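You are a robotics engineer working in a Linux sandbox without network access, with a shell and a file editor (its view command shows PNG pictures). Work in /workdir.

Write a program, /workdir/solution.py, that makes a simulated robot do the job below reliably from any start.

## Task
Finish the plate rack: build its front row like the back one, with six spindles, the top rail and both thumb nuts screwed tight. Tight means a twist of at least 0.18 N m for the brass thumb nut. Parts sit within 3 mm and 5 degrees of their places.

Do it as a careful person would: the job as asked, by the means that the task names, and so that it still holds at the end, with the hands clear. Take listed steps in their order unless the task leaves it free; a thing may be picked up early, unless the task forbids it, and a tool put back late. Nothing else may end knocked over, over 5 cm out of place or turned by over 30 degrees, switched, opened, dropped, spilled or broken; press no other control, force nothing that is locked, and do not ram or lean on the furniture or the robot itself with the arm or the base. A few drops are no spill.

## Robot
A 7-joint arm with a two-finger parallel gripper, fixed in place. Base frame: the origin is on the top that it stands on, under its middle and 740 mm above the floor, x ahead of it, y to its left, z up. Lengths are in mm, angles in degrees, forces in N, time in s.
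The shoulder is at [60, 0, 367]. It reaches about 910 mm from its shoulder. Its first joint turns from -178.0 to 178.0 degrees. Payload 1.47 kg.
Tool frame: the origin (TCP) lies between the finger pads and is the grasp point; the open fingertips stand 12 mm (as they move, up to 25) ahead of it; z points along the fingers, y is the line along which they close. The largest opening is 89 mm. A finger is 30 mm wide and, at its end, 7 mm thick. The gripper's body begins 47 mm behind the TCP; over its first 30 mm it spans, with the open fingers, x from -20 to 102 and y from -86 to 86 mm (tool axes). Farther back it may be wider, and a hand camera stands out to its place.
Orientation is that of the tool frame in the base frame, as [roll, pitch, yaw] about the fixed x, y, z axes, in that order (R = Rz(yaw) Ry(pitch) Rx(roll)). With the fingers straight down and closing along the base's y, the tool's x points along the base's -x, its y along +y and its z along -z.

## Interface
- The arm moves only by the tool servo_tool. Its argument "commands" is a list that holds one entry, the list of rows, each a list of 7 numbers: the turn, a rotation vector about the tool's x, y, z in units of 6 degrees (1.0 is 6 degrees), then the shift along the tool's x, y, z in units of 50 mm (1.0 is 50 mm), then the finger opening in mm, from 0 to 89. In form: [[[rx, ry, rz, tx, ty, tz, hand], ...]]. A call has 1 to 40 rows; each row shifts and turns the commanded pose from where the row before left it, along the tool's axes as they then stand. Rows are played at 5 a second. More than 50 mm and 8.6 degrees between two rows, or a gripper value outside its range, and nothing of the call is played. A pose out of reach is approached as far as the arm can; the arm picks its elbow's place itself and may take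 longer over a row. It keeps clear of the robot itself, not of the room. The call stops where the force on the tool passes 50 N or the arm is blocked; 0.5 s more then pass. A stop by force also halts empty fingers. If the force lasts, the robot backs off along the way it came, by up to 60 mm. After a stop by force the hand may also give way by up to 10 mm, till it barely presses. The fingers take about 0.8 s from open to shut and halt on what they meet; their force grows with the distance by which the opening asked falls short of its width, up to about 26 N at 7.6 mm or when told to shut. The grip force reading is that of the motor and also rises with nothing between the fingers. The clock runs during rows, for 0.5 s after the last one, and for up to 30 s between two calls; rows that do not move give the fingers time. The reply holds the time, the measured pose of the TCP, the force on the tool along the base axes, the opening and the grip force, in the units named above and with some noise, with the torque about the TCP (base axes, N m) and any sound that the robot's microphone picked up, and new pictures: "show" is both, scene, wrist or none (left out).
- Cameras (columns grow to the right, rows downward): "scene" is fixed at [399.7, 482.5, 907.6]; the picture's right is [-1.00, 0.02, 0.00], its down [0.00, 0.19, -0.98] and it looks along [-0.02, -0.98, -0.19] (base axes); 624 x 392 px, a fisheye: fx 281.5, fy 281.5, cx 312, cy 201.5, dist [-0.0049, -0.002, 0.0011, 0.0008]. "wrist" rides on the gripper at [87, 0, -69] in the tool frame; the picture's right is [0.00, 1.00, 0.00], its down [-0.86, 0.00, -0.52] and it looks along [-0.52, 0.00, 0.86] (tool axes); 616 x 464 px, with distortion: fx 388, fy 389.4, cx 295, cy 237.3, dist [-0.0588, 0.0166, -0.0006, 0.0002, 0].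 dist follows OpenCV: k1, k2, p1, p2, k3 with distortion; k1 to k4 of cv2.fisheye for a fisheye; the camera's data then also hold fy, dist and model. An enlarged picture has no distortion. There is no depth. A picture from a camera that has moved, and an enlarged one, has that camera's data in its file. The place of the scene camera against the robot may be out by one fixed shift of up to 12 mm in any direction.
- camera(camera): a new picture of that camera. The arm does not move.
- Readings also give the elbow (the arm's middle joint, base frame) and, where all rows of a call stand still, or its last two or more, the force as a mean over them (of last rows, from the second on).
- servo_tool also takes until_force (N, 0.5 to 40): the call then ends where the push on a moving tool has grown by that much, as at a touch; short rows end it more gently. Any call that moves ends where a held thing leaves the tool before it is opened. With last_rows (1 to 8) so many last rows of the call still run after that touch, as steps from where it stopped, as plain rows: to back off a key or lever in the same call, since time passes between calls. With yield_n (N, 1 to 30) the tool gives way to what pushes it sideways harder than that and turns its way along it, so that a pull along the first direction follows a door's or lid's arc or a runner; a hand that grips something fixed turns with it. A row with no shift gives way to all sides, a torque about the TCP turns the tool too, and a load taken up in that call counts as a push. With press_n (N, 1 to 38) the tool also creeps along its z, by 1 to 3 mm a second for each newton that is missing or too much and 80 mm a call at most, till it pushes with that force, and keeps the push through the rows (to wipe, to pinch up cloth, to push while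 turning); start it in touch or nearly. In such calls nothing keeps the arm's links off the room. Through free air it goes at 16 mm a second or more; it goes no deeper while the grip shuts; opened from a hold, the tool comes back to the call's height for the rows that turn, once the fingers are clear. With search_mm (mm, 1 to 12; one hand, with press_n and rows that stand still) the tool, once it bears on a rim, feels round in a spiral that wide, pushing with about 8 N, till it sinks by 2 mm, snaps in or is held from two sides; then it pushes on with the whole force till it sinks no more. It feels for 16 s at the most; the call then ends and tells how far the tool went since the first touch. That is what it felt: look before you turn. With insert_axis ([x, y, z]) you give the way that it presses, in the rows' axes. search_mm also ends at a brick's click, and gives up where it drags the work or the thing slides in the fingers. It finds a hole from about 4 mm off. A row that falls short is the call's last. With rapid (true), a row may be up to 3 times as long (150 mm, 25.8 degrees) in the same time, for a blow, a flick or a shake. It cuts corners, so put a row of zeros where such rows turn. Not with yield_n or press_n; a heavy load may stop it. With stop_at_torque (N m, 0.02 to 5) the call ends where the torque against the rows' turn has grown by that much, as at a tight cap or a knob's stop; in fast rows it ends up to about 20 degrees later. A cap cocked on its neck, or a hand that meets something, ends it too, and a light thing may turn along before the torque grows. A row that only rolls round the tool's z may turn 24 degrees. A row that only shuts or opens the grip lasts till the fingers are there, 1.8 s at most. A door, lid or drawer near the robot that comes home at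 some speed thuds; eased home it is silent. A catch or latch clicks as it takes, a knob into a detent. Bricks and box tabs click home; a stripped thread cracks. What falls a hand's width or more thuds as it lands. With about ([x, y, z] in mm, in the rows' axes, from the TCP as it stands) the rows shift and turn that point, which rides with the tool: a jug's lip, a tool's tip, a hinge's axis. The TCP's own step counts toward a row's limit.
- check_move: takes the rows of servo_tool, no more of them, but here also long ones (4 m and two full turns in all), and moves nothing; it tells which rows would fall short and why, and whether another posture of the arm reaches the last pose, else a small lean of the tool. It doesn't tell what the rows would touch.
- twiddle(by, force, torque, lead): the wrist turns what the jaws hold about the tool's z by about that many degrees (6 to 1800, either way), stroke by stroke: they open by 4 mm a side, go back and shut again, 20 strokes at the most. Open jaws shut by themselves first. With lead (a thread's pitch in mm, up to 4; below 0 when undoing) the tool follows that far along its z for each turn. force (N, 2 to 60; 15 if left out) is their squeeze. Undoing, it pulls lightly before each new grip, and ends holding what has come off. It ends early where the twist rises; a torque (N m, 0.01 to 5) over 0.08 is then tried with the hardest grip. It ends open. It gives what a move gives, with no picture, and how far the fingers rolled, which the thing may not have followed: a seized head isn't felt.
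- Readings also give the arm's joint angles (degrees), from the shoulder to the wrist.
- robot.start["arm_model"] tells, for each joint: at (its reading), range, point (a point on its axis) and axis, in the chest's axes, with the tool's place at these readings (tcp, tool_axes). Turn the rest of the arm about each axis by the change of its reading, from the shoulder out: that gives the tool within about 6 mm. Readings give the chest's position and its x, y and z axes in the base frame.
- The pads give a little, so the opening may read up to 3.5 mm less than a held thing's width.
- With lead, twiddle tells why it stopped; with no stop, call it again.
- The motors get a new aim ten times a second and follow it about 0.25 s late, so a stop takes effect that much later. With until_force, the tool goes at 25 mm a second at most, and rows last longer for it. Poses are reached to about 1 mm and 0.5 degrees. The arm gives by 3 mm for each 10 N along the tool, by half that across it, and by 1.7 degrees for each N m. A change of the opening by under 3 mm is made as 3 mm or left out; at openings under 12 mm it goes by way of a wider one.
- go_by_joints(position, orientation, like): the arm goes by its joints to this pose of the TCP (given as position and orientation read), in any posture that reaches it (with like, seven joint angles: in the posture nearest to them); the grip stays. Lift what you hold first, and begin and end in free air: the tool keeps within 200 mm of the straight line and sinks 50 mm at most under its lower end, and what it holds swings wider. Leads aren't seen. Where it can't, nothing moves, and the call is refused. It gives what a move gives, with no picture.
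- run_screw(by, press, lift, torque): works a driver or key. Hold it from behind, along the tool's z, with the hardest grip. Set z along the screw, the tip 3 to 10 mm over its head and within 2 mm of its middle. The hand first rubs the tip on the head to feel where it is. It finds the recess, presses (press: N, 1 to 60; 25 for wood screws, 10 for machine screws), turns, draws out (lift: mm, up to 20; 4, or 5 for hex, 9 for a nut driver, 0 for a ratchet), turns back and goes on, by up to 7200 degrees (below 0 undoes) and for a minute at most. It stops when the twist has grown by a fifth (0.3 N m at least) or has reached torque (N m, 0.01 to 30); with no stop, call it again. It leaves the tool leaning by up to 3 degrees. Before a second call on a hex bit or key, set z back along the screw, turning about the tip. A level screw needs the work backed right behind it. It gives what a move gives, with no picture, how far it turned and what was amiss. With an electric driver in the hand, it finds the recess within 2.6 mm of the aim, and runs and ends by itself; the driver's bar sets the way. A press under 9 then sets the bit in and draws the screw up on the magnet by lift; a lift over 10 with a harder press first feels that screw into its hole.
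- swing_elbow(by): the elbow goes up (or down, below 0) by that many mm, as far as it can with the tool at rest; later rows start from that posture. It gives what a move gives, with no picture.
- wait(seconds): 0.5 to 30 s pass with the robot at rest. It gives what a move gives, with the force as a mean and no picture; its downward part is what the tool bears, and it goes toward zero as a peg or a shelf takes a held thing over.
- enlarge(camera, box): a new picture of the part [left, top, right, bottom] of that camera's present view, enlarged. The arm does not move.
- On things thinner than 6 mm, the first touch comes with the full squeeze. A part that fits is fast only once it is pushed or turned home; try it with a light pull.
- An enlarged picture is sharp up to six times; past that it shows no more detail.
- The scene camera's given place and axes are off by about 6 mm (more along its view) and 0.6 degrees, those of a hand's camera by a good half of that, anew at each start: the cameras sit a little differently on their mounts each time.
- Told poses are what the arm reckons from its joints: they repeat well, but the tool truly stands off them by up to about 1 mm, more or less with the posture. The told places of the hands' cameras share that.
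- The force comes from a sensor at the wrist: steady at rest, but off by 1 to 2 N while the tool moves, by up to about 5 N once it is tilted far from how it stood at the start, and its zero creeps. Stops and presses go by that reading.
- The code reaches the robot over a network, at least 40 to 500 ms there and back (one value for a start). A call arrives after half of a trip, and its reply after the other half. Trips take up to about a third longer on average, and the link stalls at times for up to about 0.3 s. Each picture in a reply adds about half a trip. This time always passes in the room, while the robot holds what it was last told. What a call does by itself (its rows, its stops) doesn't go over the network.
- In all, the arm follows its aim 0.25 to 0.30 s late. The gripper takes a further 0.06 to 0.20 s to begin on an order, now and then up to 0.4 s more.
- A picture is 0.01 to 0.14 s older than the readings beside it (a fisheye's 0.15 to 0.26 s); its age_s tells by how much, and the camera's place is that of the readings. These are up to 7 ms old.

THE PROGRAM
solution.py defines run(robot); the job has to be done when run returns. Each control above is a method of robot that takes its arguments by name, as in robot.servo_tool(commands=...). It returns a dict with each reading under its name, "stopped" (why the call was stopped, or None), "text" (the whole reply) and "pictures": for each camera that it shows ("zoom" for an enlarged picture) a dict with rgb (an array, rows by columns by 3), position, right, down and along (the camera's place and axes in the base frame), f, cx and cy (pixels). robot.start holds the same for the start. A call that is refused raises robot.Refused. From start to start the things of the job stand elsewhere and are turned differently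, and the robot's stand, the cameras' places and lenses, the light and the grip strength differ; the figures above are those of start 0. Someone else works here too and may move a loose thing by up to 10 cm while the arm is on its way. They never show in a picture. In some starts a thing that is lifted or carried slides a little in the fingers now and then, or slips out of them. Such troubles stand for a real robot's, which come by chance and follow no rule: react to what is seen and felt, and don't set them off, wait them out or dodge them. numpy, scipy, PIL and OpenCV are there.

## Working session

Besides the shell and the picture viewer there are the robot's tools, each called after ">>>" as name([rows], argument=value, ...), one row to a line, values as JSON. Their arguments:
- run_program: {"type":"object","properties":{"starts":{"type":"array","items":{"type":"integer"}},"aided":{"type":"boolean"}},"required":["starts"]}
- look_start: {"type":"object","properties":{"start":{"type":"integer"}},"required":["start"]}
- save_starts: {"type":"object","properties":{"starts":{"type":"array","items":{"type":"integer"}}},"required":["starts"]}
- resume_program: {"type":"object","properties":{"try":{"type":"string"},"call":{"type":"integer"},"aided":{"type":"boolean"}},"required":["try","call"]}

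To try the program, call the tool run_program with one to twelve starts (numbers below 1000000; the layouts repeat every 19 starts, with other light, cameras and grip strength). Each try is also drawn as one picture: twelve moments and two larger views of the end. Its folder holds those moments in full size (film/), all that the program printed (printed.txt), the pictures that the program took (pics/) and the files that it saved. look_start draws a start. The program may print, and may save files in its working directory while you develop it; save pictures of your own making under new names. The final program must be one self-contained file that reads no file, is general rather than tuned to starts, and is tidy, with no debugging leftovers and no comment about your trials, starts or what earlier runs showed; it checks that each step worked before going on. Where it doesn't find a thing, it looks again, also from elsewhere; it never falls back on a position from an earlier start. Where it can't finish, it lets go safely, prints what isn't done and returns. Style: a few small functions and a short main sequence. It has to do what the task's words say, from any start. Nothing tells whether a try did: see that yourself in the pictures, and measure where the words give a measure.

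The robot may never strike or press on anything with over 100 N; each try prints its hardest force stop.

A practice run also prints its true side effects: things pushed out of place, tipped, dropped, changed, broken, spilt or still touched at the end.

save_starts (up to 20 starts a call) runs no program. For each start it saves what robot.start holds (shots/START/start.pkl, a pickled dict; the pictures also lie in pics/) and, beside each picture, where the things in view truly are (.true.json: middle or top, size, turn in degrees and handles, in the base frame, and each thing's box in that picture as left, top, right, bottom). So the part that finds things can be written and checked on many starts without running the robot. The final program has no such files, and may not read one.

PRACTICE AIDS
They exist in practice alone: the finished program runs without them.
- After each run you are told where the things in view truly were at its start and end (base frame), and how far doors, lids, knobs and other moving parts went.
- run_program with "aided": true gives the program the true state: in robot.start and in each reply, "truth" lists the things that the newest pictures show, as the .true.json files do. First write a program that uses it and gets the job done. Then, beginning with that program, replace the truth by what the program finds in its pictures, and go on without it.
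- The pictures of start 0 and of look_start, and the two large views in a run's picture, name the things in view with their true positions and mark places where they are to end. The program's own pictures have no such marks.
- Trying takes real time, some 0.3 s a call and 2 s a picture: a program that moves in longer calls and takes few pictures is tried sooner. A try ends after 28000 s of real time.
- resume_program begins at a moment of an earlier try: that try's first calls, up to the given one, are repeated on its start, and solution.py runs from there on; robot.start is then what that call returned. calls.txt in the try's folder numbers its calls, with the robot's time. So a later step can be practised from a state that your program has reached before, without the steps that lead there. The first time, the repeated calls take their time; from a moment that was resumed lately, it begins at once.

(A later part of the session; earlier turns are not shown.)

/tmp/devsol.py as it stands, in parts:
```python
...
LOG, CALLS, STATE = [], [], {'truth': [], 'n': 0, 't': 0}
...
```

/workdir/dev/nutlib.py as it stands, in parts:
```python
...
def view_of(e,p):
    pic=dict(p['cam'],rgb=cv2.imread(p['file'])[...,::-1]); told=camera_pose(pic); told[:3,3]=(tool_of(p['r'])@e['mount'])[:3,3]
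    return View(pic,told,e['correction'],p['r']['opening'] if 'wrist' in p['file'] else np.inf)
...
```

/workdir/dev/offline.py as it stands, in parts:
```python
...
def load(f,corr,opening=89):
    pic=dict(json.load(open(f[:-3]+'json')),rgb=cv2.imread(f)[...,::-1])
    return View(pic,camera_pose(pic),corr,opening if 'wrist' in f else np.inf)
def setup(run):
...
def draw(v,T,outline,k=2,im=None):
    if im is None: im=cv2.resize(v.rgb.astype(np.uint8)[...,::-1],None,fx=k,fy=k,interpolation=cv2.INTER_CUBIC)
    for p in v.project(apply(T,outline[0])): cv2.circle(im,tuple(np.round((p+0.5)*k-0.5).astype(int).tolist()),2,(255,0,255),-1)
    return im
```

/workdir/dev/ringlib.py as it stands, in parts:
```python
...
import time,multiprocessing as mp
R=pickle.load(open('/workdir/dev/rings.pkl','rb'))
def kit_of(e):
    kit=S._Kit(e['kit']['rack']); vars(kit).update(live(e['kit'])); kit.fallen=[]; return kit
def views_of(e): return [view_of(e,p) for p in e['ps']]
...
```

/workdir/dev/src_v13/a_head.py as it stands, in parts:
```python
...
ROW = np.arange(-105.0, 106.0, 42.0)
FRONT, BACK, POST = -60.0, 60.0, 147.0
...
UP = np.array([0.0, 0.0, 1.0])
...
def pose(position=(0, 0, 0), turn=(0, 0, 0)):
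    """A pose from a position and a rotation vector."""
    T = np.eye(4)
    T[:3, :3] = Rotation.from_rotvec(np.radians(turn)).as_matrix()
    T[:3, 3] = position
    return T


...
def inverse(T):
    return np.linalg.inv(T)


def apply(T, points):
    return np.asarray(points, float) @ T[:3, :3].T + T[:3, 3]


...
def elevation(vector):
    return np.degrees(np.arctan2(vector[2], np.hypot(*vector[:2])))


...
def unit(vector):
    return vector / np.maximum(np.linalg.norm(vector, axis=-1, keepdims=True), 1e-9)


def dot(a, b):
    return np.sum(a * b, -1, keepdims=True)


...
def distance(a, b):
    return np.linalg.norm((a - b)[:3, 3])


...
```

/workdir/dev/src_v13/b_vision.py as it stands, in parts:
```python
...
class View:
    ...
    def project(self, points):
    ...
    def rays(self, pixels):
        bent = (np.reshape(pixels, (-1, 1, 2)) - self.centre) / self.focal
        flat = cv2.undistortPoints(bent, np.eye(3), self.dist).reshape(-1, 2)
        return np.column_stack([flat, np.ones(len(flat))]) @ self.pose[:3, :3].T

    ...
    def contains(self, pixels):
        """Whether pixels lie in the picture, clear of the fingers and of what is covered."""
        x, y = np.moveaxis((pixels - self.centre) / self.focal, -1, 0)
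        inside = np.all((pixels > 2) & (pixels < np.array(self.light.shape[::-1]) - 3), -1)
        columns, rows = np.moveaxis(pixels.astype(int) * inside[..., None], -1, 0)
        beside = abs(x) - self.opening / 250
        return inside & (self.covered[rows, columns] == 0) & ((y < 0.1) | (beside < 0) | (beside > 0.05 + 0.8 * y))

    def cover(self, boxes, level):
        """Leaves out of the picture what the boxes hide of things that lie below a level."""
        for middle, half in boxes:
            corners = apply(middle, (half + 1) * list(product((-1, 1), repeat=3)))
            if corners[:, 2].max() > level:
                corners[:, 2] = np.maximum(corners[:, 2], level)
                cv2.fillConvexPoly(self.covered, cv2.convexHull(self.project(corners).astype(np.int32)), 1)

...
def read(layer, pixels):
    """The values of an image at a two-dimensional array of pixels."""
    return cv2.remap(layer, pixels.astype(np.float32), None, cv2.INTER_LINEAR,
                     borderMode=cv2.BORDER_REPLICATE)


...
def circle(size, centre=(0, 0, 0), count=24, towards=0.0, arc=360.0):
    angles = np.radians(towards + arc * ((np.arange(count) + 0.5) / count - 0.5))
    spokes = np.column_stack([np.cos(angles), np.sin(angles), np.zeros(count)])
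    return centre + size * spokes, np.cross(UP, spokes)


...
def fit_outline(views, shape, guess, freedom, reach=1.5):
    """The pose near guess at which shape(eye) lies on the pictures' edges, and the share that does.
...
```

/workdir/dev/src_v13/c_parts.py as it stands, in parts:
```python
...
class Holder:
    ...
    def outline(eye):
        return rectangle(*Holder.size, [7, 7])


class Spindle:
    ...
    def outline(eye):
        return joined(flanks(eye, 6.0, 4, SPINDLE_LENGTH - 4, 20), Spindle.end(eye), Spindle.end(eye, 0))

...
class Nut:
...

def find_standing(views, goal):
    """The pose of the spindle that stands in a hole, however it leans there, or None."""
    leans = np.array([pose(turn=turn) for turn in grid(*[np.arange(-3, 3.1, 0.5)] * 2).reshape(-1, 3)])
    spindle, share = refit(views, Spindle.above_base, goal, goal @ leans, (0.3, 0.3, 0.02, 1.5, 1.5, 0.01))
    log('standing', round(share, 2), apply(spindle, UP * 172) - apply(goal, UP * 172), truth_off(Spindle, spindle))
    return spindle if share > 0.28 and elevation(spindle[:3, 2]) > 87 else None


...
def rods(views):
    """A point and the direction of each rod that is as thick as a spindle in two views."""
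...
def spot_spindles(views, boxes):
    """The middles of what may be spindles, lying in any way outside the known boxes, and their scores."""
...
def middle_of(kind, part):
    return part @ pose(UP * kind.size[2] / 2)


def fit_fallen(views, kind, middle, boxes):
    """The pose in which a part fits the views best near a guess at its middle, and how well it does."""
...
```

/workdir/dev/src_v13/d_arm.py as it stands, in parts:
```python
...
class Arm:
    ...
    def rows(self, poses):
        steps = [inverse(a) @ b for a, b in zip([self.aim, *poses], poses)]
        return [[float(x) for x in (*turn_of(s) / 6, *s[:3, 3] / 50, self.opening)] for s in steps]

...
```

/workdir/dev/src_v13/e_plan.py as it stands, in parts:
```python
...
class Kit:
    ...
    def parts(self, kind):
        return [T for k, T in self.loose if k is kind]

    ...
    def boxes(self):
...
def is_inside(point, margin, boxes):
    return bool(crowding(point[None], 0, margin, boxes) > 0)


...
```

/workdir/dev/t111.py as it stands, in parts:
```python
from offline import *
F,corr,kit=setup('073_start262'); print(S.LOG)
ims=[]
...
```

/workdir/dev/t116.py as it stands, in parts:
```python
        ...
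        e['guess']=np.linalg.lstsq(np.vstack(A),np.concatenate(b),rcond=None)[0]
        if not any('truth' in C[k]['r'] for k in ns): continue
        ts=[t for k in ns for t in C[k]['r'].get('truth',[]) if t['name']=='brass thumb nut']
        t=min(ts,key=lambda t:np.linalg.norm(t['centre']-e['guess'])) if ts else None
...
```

View /workdir/pics/a121.png

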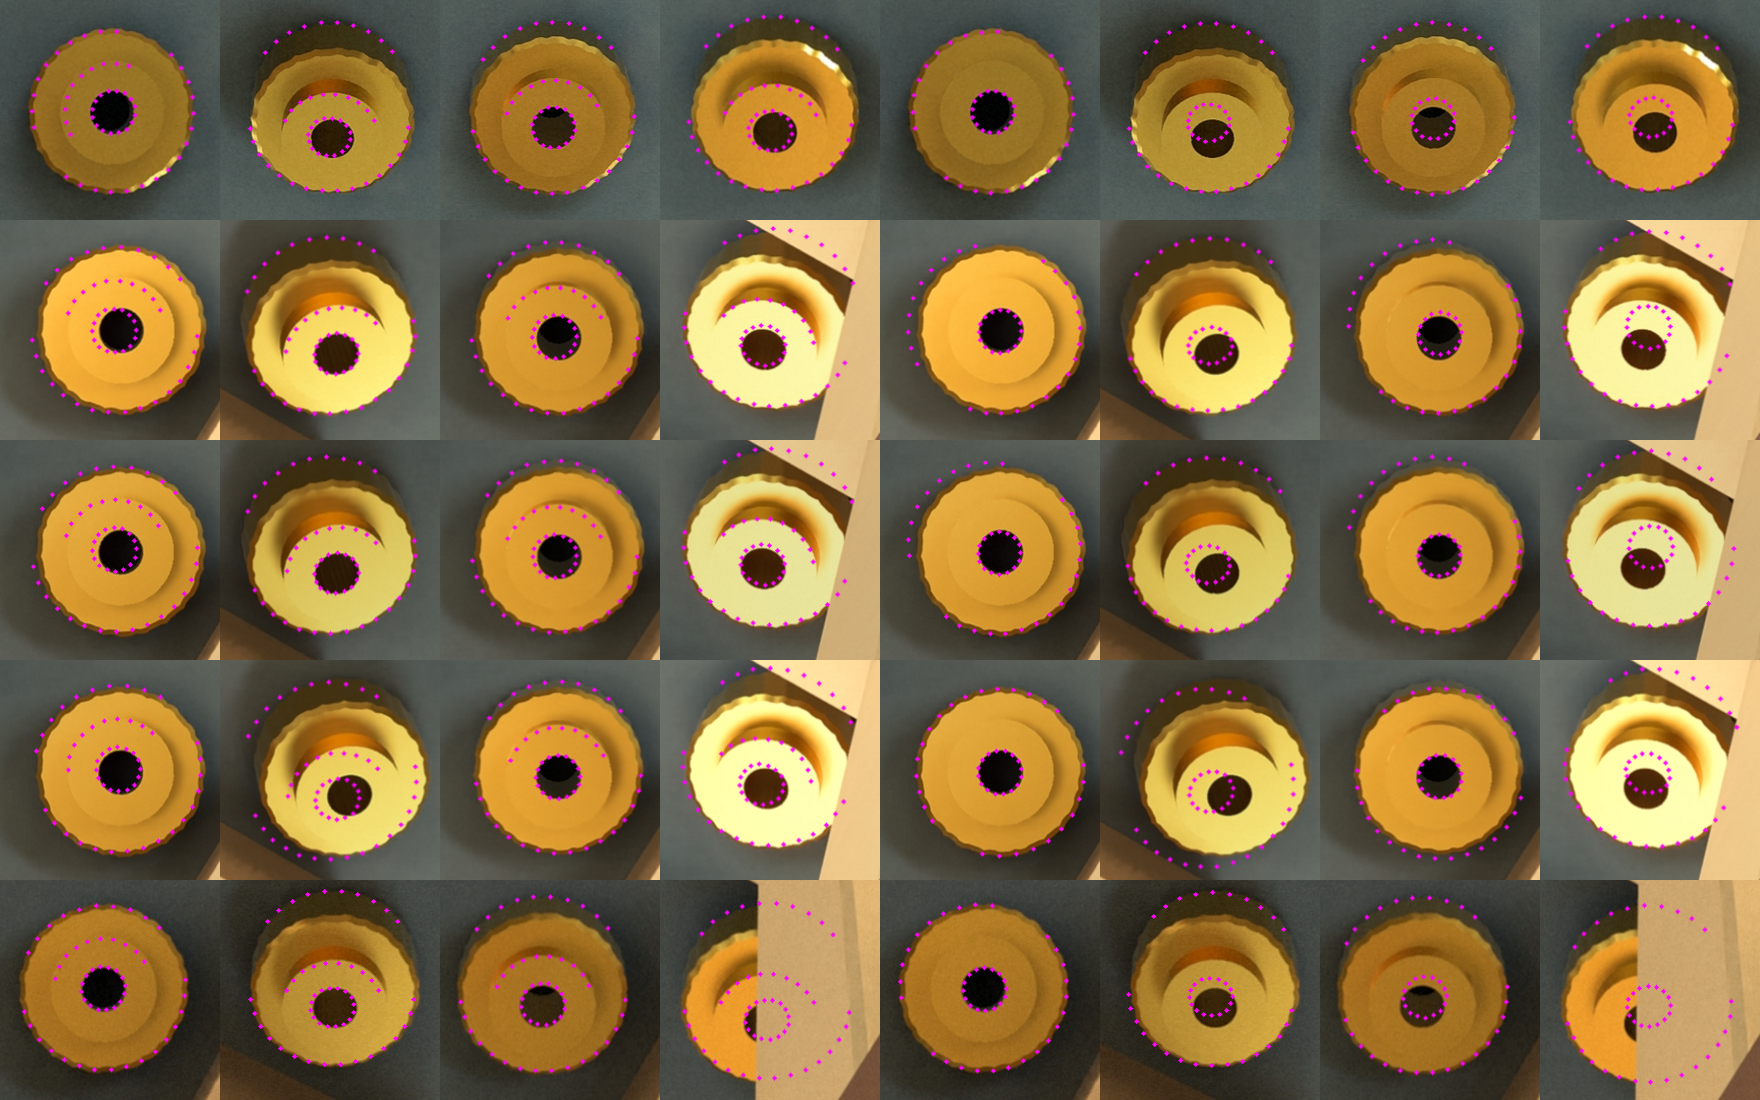

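```bash
cd /workdir/dev && cat > t122.py <<'EOF'
from ringlib import *
res=pickle.load(open('res120.pkl','rb'))
FACE=np.array([circle(r,UP*16,24)[0] for r in(5.5,7,8.5,10)])
def one(k):
    e=R[k]; views=views_of(e); fs=res[k]['old']
    for v in views: v.cover(kit_of(e).boxes(),max(fs,key=lambda f:f[3])[0][2,3]+23)
    out=[]
    for f in fs:
        T=f[0]; sh=[];w=[];pl=[]
        for v in views:
            eye=apply(inverse(T),v.eye)
            w.append(v.contains(v.project(apply(T,Nut.outline(eye)[0]))).mean())
            sh.append(fit_outline([v],Nut.outline,T,(1,1,1,0.01,0.01,0.01),1.2)[1])
            p=v.project(apply(T,FACE)); ok=v.contains(p)
            l=read(v.light,p)[ok]
            pl.append(np.mean(abs(l-np.median(l))) if elevation(eye)>25 and ok.sum()>30 else np.nan)
        out.append(f+[np.dot(sh,w)/max(np.sum(w),0.5),pl])
    return out
if __name__=='__main__':
    with mp.Pool(2) as p: out=p.map(one,range(len(R)),1)
    pickle.dump(out,open('res122.pkl','wb'))
EOF
cat > t123.py <<'EOF'
from ringlib import *
import warnings; warnings.simplefilter('ignore')
res=pickle.load(open('res122.pkl','rb'))
up=[np.nanmean(r[-2][8]) for k,r in enumerate(res) if R[k]['truth'] and R[k]['truth']['tilt']==0]
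dn=[np.nanmean(r[-2][8]) for k,r in enumerate(res) if R[k]['truth'] and R[k]['truth']['tilt']==180]
print('rough up',np.sort(up)[[0,40,-12,-8,-6,-4,-3,-2,-1]],'down',np.sort(dn)[[0,1,2,4,8,16,-1]])
for a in(0,0.5,1):
  for mu in(0,0.5,1,2):
    for lam,bonus in((0.5,0.05),(1,0.05),(1,0.1)):
        bad=[];good=[];neg=[];margin=[]
        for k,fs in enumerate(res):
            sc=[((1-a)*f[1]+a*f[7])*f[2]**0.3+lam*f[6]+bonus*(i>=len(fs)-2)-mu*np.nan_to_num(np.nanmean(np.minimum(f[8],0.2))) for i,f in enumerate(fs)]
            f=fs[np.argmax(sc)]
            if not R[k]['truth']: continue
            ok=np.array([not(f[4]>3 or abs(f[5])>12) for f in fs]); far=np.array([(f[4]>3.5 or abs(f[5])>20) for f in fs])
            if f[4]>3 or abs(f[5])>12: bad.append(k)
            if ok.any() and far.any(): margin.append(np.max(np.array(sc)[ok])-np.max(np.array(sc)[far]))
        print(a,mu,lam,bonus,len(bad),bad[:14],np.percentile(margin,[2,5,10,25,50]))
EOF
time OMP_NUM_THREADS=1 timeout 3000 python t122.py; python t123.py
```

```text
rough up [0.01 0.02 0.04 0.04 0.05 0.06 0.06 0.06 0.13] down [0.08 0.09 0.11 0.11 0.11 0.13 0.18]
0 0 0.5 0.05 6 [199, 200, 212, 220, 221, 222] [-0.02  0.02  0.06  0.16  0.24]
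0 0 1 0.05 5 [200, 212, 220, 221, 222] [-0.01  0.02  0.08  0.16  0.25]
0 0 1 0.1 5 [199, 200, 212, 221, 222] [-0.01  0.03  0.08  0.17  0.26]
0 0.5 0.5 0.05 3 [199, 200, 222] [0.03 0.06 0.11 0.19 0.25]
0 0.5 1 0.05 2 [200, 222] [0.04 0.07 0.11 0.2  0.25]
0 0.5 1 0.1 2 [200, 222] [0.04 0.09 0.12 0.2  0.27]
0 1 0.5 0.05 2 [199, 200] [0.05 0.1  0.13 0.2  0.26]
0 1 1 0.05 1 [200] [0.07 0.1  0.13 0.2  0.26]
0 1 1 0.1 1 [200] [0.06 0.1  0.14 0.19 0.27]
0 2 0.5 0.05 2 [199, 200] [0.04 0.09 0.13 0.19 0.25]
0 2 1 0.05 1 [200] [0.07 0.1  0.16 0.19 0.25]
0 2 1 0.1 1 [200] [0.06 0.09 0.14 0.19 0.26]
0.5 0 0.5 0.05 0 [] [0.04 0.07 0.12 0.21 0.28]
0.5 0 1 0.05 0 [] [0.05 0.07 0.13 0.21 0.29]
0.5 0 1 0.1 0 [] [0.05 0.07 0.13 0.21 0.29]
0.5 0.5 0.5 0.05 0 [] [0.09 0.12 0.14 0.23 0.28]
0.5 0.5 1 0.05 0 [] [0.1  0.13 0.15 0.24 0.29]
0.5 0.5 1 0.1 0 [] [0.09 0.12 0.15 0.24 0.29]
0.5 1 0.5 0.05 0 [] [0.12 0.14 0.18 0.24 0.28]
0.5 1 1 0.05 0 [] [0.12 0.15 0.19 0.25 0.29]
0.5 1 1 0.1 0 [] [0.12 0.14 0.18 0.25 0.29]
0.5 2 0.5 0.05 0 [] [0.09 0.13 0.2  0.24 0.27]
0.5 2 1 0.05 0 [] [0.1  0.15 0.2  0.24 0.28]
0.5 2 1 0.1 0 [] [0.09 0.14 0.19 0.24 0.29]
1 0 0.5 0.05 0 [] [0.08 0.12 0.14 0.22 0.31]
1 0 1 0.05 0 [] [0.07 0.12 0.14 0.25 0.32]
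1 0 1 0.1 0 [] [0.07 0.12 0.14 0.25 0.32]
1 0.5 0.5 0.05 0 [] [0.12 0.16 0.18 0.25 0.31]
1 0.5 1 0.05 0 [] [0.14 0.16 0.19 0.26 0.32]
1 0.5 1 0.1 0 [] [0.13 0.16 0.18 0.26 0.32]
1 1 0.5 0.05 0 [] [0.14 0.17 0.21 0.26 0.31]
1 1 1 0.05 0 [] [0.16 0.18 0.21 0.27 0.32]
1 1 1 0.1 0 [] [0.14 0.17 0.2  0.27 0.32]
1 2 0.5 0.05 0 [] [0.14 0.17 0.21 0.27 0.3 ]
1 2 1 0.05 0 [] [0.15 0.18 0.22 0.28 0.31]
1 2 1 0.1 0 [] [0.14 0.17 0.21 0.28 0.31]
real	1m55.709s
user	3m37.912s
sys	0m3.864s
```

```bash
cd /workdir && sed -n 228,309p src/c_parts.py && sed -n 1,40p src/h_recovery.py && grep -h "TROUBLE" runs/04[56]*/log.txt runs/05[34]*/log.txt runs/072*/log.txt | sed 's/\[[^]]*s\] //' | cut -c1-50 | sed 's/\[.*//' | sort | uniq -c | sort -rn; for r in runs/04[56]* runs/05[34]* runs/072*; do n=$(grep -c "left the tool\|fingers are empty" $r/log.txt); [ $n -gt 0 ] && echo $r $(grep -o "fallen [a-z]* [a-z0]*" $r/log.txt | sed 's/ 0//' | sort | uniq -c); done
```

```text
def strips(view):
    """Pairs of straight edges side by side: the plane midway between, and where a spindle would show so."""
    grey = cv2.normalize(view.light, None, 0, 255, cv2.NORM_MINMAX, cv2.CV_8U)
    ends = cv2.createLineSegmentDetector().detect(grey)[0]
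    ends = np.reshape([] if ends is None else ends, (-1, 2, 2))
    ends = ends[(np.linalg.norm(ends[:, 1] - ends[:, 0], axis=1) > 22) & view.contains(ends).any(1)]
    rays = unit(view.rays(ends)).reshape(-1, 2, 3)
    normals, lengths = unit(np.cross(rays[:, 0], rays[:, 1])), np.linalg.norm(rays[:, 0] - rays[:, 1], axis=1)
    short, long = np.nonzero(lengths[:, None] < lengths)
    middles = unit(rays.sum(1))
    widths, level = dot(middles[short], normals[long]), dot(normals[short], normals[long])
    good = ((abs(abs(widths[:, 0]) - 0.04) < 0.02) & (abs(level[:, 0]) > 0.99)
            & (np.linalg.norm(middles[short] - middles[long], axis=1) < lengths[long] / 2 + 0.03))
    places = view.eye + 12 / abs(widths + 1e-9) * (middles[short] - widths / 2 * normals[long])
    return unit(normals[long] + level * normals[short])[good], places[good]


def rods(views):
    """A point and the direction of each rod that is as thick as a spindle in two views."""
    found = []
    for (a, (normals, places)), (b, (others, there)) in combinations([(v, strips(v)) for v in views], 2):
        stretch = dot(others, b.eye - a.eye) / (others @ (places - a.eye).T)
        points, ways = a.eye + stretch[..., None] * (places - a.eye), np.cross(others[:, None], normals)
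        good = ((abs(stretch - 1) < 0.2) & (np.linalg.norm(ways, axis=-1) > 0.15)
                & (np.linalg.norm(np.cross(points - there[:, None], unit(ways)), axis=-1) < 80)
                & (np.linalg.norm(points - there[:, None], axis=-1) < 150))
        found += zip(points[good], unit(ways[good]))
    return found


def spot_spindles(views, boxes):
    """The middles of what may be spindles, lying in any way outside the known boxes, and their scores."""
    guesses, window = [], np.r_[-np.ones(9), np.ones(86), -np.ones(9)] / 86
    for point, way in rods(views):
        if is_inside(point, 3, boxes):
            continue
        poses = along(point, way * np.sign(way[2] + 1e-9)) @ slides([0], range(-190, 191, 2), [0])
        edges = [flanks(apply(inverse(poses[0]), view.eye), 6, 0, 1, 1) for view in views]
        sides = [np.min([edge_support(view, poses, (points[[k]], ways[[k]]), 1.2) for k in (0, 1)], 0)
                 for view, (points, ways) in zip(views, edges)]
        score = np.convolve(np.sort(sides, 0)[-3:].mean(0), window, "valid")
        guesses.append((poses[np.argmax(score) + 9], score.max()))
    found = []
    for guess, score in sorted(guesses, key=lambda guess: -guess[1])[:20]:
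        spindle, share = fit_outline(views, Spindle.outline, guess, (3, 3, 5, 2, 2, 0.01), 2.5)
        found += [(middle_of(Spindle, spindle), share * score)] if share * score > 0.15 else []
    return found


def spot_fallen(views, frame, kind, boxes):
    """The middles of what may be parts of a kind round a frame on the mat, likeliest first."""
    if kind is Spindle:
        found = spot_spindles(views, boxes)
    else:
        found = [(raised(T, kind.size[2]), contrast) for z in (-5, 2, 9, 17, 25, 33, 186, 196)
                 for T, contrast in spots(views, raised(frame, z - kind.size[2]), kind)]
    return [T for T, _ in sorted(found, key=lambda spot: -spot[1])]


def middle_of(kind, part):
    return part @ pose(UP * kind.size[2] / 2)


def fit_fallen(views, kind, middle, boxes):
    """The pose in which a part fits the views best near a guess at its middle, and how well it does."""
    def settle(middle, turns):
        part, freedom = middle @ pose(-UP * kind.size[2] / 2), (4, 4, 4, turns, turns, 3 * (kind is Rail) + 0.01)
        for reach in (4.0, 1.5):
            part, share = fit_outline(views, kind.outline, part, freedom, reach)
        shown = np.mean([view.contains(view.project(apply(part, kind.outline(UP * 400)[0]))) for view in views])
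        return part, share * shown ** 0.3

    for view in views:
        view.cover(boxes, middle[2, 3] + 15)
    for _ in range(2):
        part, score = max((settle(middle @ T, 12 if kind is Nut else 3) for T in kind.tumbles), key=lambda fit: fit[1])
        middle = middle_of(kind, part)
    flat = upright(middle[:3, 3], heading(middle[:3, 0])) @ pose(turn=(180 * (middle[2, 2] < 0), 0, 0))
    level = settle(flat, 0.01)
    log('fallen', kind.name, round(score, 2), round(level[1], 2), 'tilt', round(90 - elevation(part[:3, 2]), 1), truth_off(kind, part))
    return level if level[1] > score - 0.05 and abs(part[2, 2]) > 0.98 else (part, score)
# ---------------------------------------------------------------- getting a lost part back

def ring(arm, kit, point, size=None):
    """Views of a point from up to four sides: whole pictures, or enlarged ones that are size mm wide."""
    arm.opening, views = 89, []
    for side in ((0, 15), (-90, -25), (0, -25), (90, -25)):
        tool = overhead(kit, viewpoint(arm, point, 340 if size else 400, *side))
        if arm.can_reach([tool]):
            arm.move(tool)
            arm.level_elbow()
            views.append(arm.zoom(point, size) if size else arm.look())
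    return views


def search(arm, kit, kind):
    """Looks for a part that is not accounted for: where it was last, all over the kit, and wider on each retry."""
    passed, fits = [middle_of(kind, T) for T in kit.known(kind)], [(None, 0.0)]
    places = grid((-220, 220, 0), (-50, -230, 110)).reshape(-1, 3) * (1 + 0.15 * max(kit.retries - 1, 0))
    for place in [kit.suspect] + [kit.board @ pose(place) for place in places]:
        frame = upright((*place[:2, 3], kit.rack[2, 3]), 0)
        views = ring(arm, kit, apply(frame, UP * 40))
        guesses = spot_fallen(views, frame, kind, kit.boxes()) if len(views) > 1 else []
        log('search', kind.name, apply(inverse(kit.rack), frame[:3, 3]).round(), len(views), [apply(inverse(kit.rack), g[:3, 3]).round().tolist() for g in guesses[:4]])
        for _ in range(2):
            guesses = [T for T in guesses if all(distance(T, other) > 20 for other in passed)]
            views = ring(arm, kit, guesses[0][:3, 3], max(kind.size) + 70) if guesses else []
            if len(views) > 1:
                part, score = fit_fallen(views, kind, guesses[0], kit.boxes())
                passed.append(guesses[0])
                fits += [(part, score)] * (not is_inside(middle_of(kind, part)[:3, 3], 2, kit.boxes()))
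                if fits[-1][1] > 0.43:
                    return part
    part, score = max(fits, key=lambda fit: fit[1])
    if score < 0.33:
        raise Trouble(f"the {kind.name} was not found")
    return part


def set_down(arm, kit, rest):
    """Carries the held part over the kit to a resting place, feels it in and lets go."""
     19 TROUBLE the fingers are empty 
     13 TROUBLE the spindle was not found 
     12 TROUBLE the thumb nut was not found 
      7 TROUBLE the spindles' holders were not found 
      7 TROUBLE the fingers met something on their way to 
      6 TROUBLE the spindle does not sit in its place 
      1 TROUBLE the thumb nut is not where it was 
      1 TROUBLE the hand did not get down to the thumb nut
      1 TROUBLE the fallen thumb nut is out of reach 
      1 TROUBLE a spindle leaned in its hole 
runs/045_start143 4 fallen thumb nut
runs/045_start144 3 fallen thumb nut
runs/045_start146 1 fallen thumb nut
runs/045_start147 2 fallen spindle
runs/046_start157 67 fallen spindle
runs/046_start160 20 fallen thumb nut
runs/046_start170 24 fallen thumb nut
runs/053_start176 22 fallen thumb nut
runs/053_start179 3 fallen thumb nut
runs/054_start183 1 fallen top rail
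runs/054_start189 1 fallen thumb nut
runs/054_start190 1 fallen thumb nut
runs/072_start251 1 fallen thumb nut
runs/072_start256 1 fallen thumb nut
```

```bash
cd /workdir/dev && cat > t124.py <<'EOF'
from offline import *
F,corr,kit=setup('073_start262'); Rk=inverse(kit.rack)
v=load(F[170],corr,30)
part=min(kit.parts(Spindle),key=lambda T:np.linalg.norm(v.project(apply(T,UP*172))-(300,260))); print('missing',apply(Rk,part[:3,3]))
kit.loose=[(k,T) for k,T in kit.loose if k is not Spindle or apply(Rk,T[:3,3])[0]>0]
kit.fitted+=[(Spindle,pose((x,FRONT,4))) for x in ROW[1:3]]
def centre(views):
    A=[];b=[]
    for v in views:
        d=unit(v.rays(np.array(v.light.shape[::-1])/2.)[0]); P=np.eye(3)-np.outer(d,d); A.append(P); b.append(P@v.eye)
    return np.linalg.lstsq(np.vstack(A),np.concatenate(b),rcond=None)[0]
ks=sorted(F); rows=[]
for first in (196,312,340,372):
    ns=ks[ks.index(first):][:4]; views=[load(F[n],corr) for n in ns]
    found=sorted(spot_spindles(views,kit.boxes()),key=lambda f:-f[1])
    print(ns,apply(Rk,centre(views)),[(apply(Rk,T[:3,3]).round().tolist(),round(float(s),2)) for T,s in found][:8])
    print('   standing',fit_outline(views,Spindle.outline,part,(3,3,5,2,2,0.01),2.5)[1],[round(distance(pose(p),middle_of(Spindle,part))) for p,w in rods(views) if abs(w[2])>0.95][:20])
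    zs=ks[ks.index(first)+4:][:4]
    if all('zoom' in F[n] for n in zs):
        zv=[load(F[n],corr) for n in zs]; c=centre(zv); g=min(found,key=lambda f:np.linalg.norm(f[0][:3,3]-c))[0]
        T,s=fit_fallen(zv,Spindle,g,kit.boxes()); print('   fit',apply(Rk,middle_of(Spindle,T)[:3,3]),s)
        rows.append(np.hstack([cv2.resize(draw(v,T,Spindle.outline(apply(inverse(T),v.eye)),1),(400,300)) for v in zv]))
    if first==196: rows.append(np.hstack([cv2.resize(draw(v,part,Spindle.outline(apply(inverse(part),v.eye)),1),(400,300)) for v in views]))
cv2.imwrite('/workdir/pics/a124.png',np.vstack(rows))
EOF
OMP_NUM_THREADS=1 python t124.py
```

```text
missing [-240.     64.44   -0.  ]
[196, 201, 205, 210] [-248.54   62.33   31.47] [([-440.0, 102.0, 6.0], 0.27), ([-437.0, 101.0, -6.0], 0.24), ([-438.0, 102.0, 5.0], 0.22), ([-439.0, 102.0, 12.0], 0.22), ([-436.0, 103.0, 18.0], 0.21), ([-440.0, 102.0, 11.0], 0.21), ([-436.0, 103.0, 19.0], 0.2), ([-439.0, 100.0, -6.0], 0.19)]
   standing 0.5027452633110713 [68, 166, 182, 193, 152, 139, 183, 239, 233, 205, 226, 227, 211, 184, 212, 184, 276, 182, 193, 183]
   fit [-437.6   103.17   16.52] 0.34194447681211965
[312, 316, 319, 323] [228.09   1.18  31.98] [([307.0, 19.0, -8.0], 0.21), ([306.0, 19.0, -10.0], 0.21)]
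   standing 0.0 [603, 630, 607, 628, 364, 323, 318, 345, 323, 318, 384, 391, 389, 482, 356, 481, 291, 312, 291, 454]
   fit [306.19  10.45 -15.05] 0.25417388372740696
[340, 345, 349, 353] [-227.35  -56.2    27.29] [([-468.0, 91.0, 10.0], 0.2)]
   standing 0.4969173544026102 [293, 150, 200, 226, 239, 117, 221, 144, 136, 128, 150, 225, 139, 175, 191, 122]
   fit [-466.79   88.86   16.7 ] 0.2638295865192392
[372, 376, 379, 382] [201.5  -32.04  42.73] [([305.0, 16.0, -2.0], 0.23), ([304.0, 30.0, -4.0], 0.23), ([305.0, 26.0, -6.0], 0.22), ([305.0, 27.0, -6.0], 0.21), ([305.0, 29.0, -7.0], 0.2)]
   standing 0.0 [587, 596, 588, 626, 484, 594, 602, 596, 485, 549, 528, 505, 484, 533, 399, 389, 373, 370, 365, 367]
```

View /workdir/pics/a124.png

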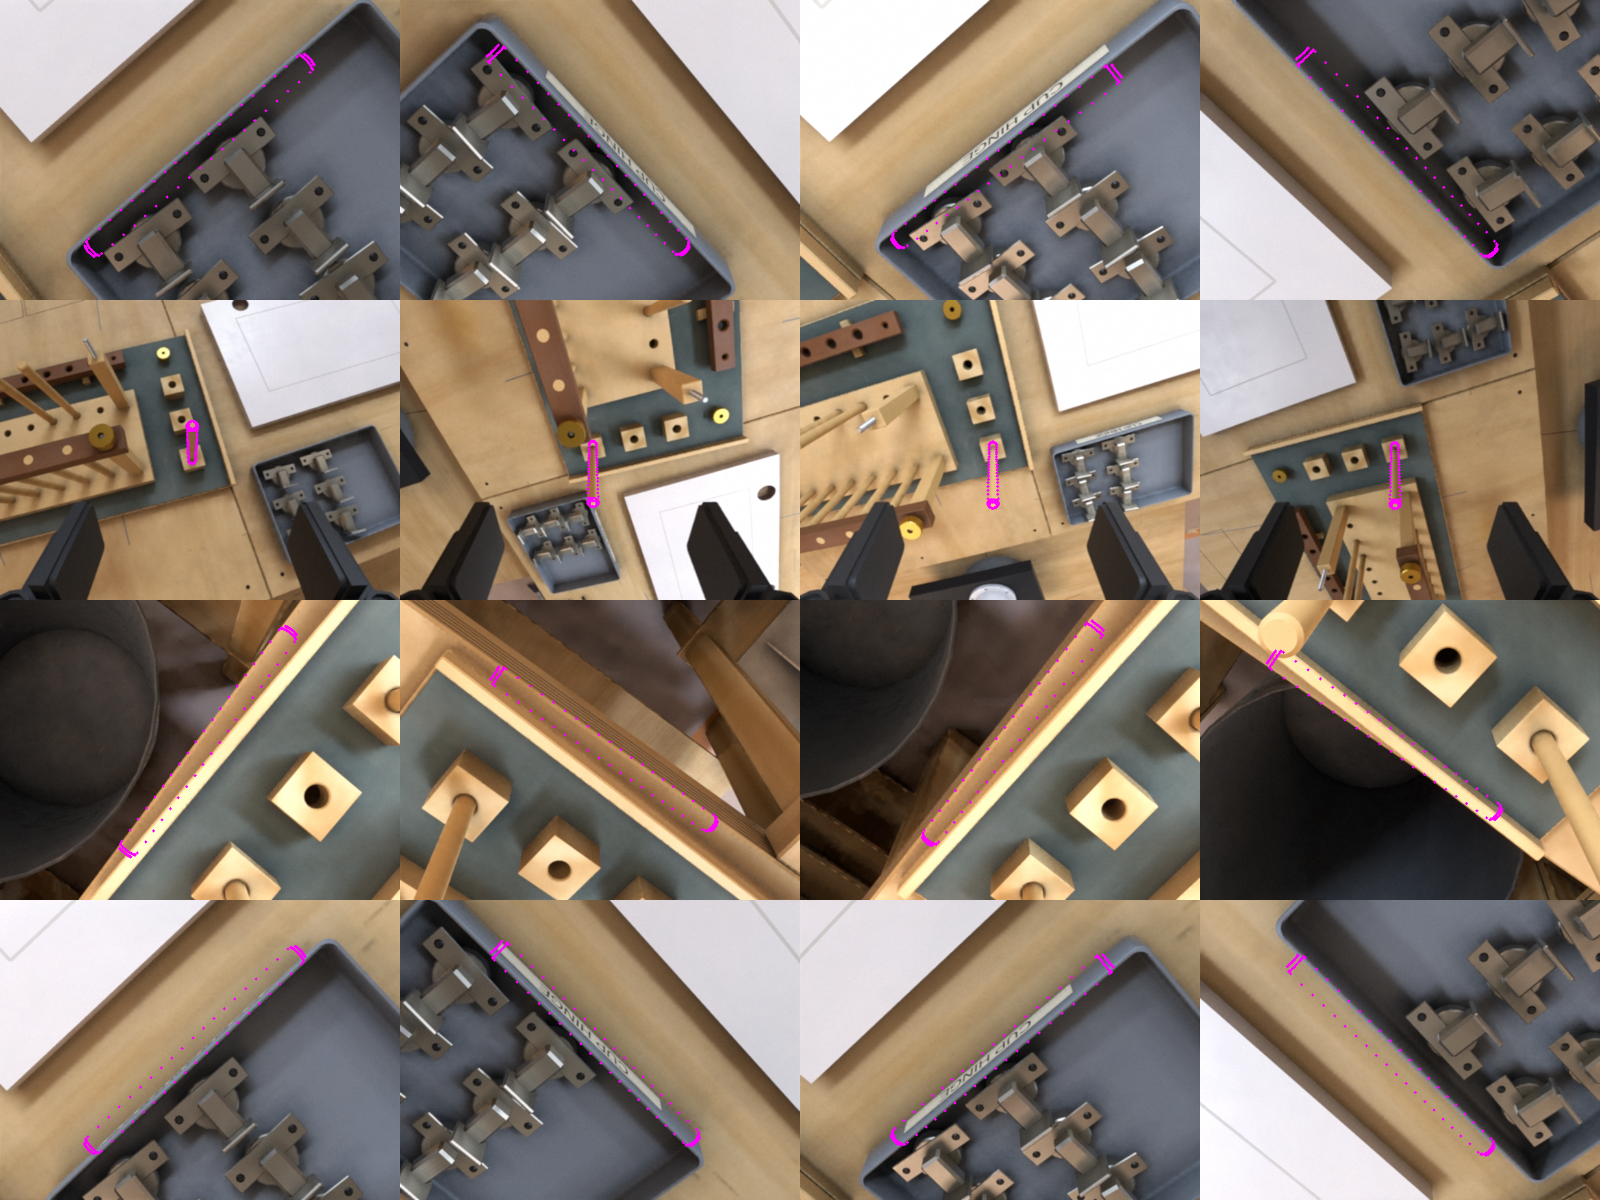

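```bash
cd /workdir/dev && sed -e "s/fallen thumb nut/fallen spindle/; s/brass thumb nut/maple spindle/; s/rings.pkl/rings_s.pkl/" t116.py > t125.py && python - <<'EOF'
s=open('/workdir/dev/t125.py').read()
s=s.replace("        if not any('truth' in C[k]['r']","""        k=ns[-1]
        while k>0 and C[k]['name']!='camera': k-=1
        ws=[]
        while k>0 and 'ring' in C[k]['who'] and C[k]['name']!='enlarge' and len(ws)<4:
            if C[k]['name']=='camera': ws.append(k)
            k-=1
        def recw(k):
            m=k
            while 'orientation' not in C[m]['r']: m-=1
            return dict(file=F[k],cam=C[k]['pics']['wrist'],r={a:C[m]['r'][a] for a in('position','orientation','opening')})
        e['ws']=[recw(k) for k in ws[::-1]]; e['logged']=float(l.split('spindle')[1].split()[0])
        if not any('truth' in C[k]['r']""")
open('/workdir/dev/t125.py','w').write(s)
EOF
OMP_NUM_THREADS=1 python t125.py
cat > t126.py <<'EOF'
from ringlib import *
RS=pickle.load(open('rings_s.pkl','rb'))
AX=UP*np.linspace(8,164,27)[:,None]
def one(k):
    e=RS[k]; kit=kit_of(e); boxes=kit.boxes(); ws=[view_of(e,p) for p in e['ws']]
    found=spot_spindles(ws,boxes) if len(ws)>1 else []
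    if not found: return None
    g,gs=min(found,key=lambda f:np.linalg.norm(f[0][:3,3]-e['guess']))
    if np.linalg.norm(g[:3,3]-e['guess'])>25: return None
    views=views_of(e); T,s=fit_fallen(views,Spindle,g,boxes); S.LOG.clear()
    sh=[];w=[];warm=[];ends=[]
    for v in views:
        eye=apply(inverse(T),v.eye); w.append(v.contains(v.project(apply(T,Spindle.outline(eye)[0]))).mean())
        sh.append(fit_outline([v],Spindle.outline,T,(1,1,1,0.3,0.3,0.01),1.2)[1])
        p=v.project(apply(T,AX)); c=read(v.smooth,p[None])[0][v.contains(p)]; warm+=list(c[:,0]-c[:,2])
    m=middle_of(Spindle,T)[:3,3]; t=e['truth']
    return dict(T=T,s=s,gs=gs,per=np.dot(sh,w)/max(sum(w),0.5)*np.mean(w)**0.3,warm=np.percentile(warm or [0],[10,25,50]),off=np.linalg.norm(m-t['centre']) if t else 99,inside=is_inside(m,2,boxes),tilt=90-abs(elevation(T[:3,2])),name=e['name'],at=apply(inverse(kit.rack),m).round())
if __name__=='__main__':
    with mp.Pool(2) as p: out=p.map(one,range(len(RS)),1)
    pickle.dump(out,open('res126.pkl','wb'))
    ok=[(k,o) for k,o in enumerate(out) if o]
    for lab,sel in(('true',[x for x in ok if x[1]['off']<8]),('false',[x for x in ok if x[1]['off']>=8 and not x[1]['inside']])):
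        print(lab,len(sel)); sel.sort(key=lambda x:x[1]['s']*(1 if lab=='true' else -1))
        for k,o in sel[:22]: print('  ',k,o['name'],np.array([o['s'],o['per'],o['gs']]),o['warm'],round(o['off']),round(o['tilt']),o['at'])
EOF
time OMP_NUM_THREADS=1 timeout 3000 python t126.py
```

```text
179 93
{'name': 'maple spindle', 'centre': [347.0, 324.0, 110.0], 'size': [12.0, 12.0, 172.0], 'yaw': -98.0, 'tilt': 21, 'foot_top_z': [27.0, 194.0]}
[ 0.7   1.49  2.11 16.3  30.08 37.4 ]
[(0, 24), (10, 2), (20, 8), (90, 55), (100, 1), (170, 1), (180, 2)]
Still running in the background as job /tmp/bash_jobs.1000/e5841561faa2 (pid 21558).
```

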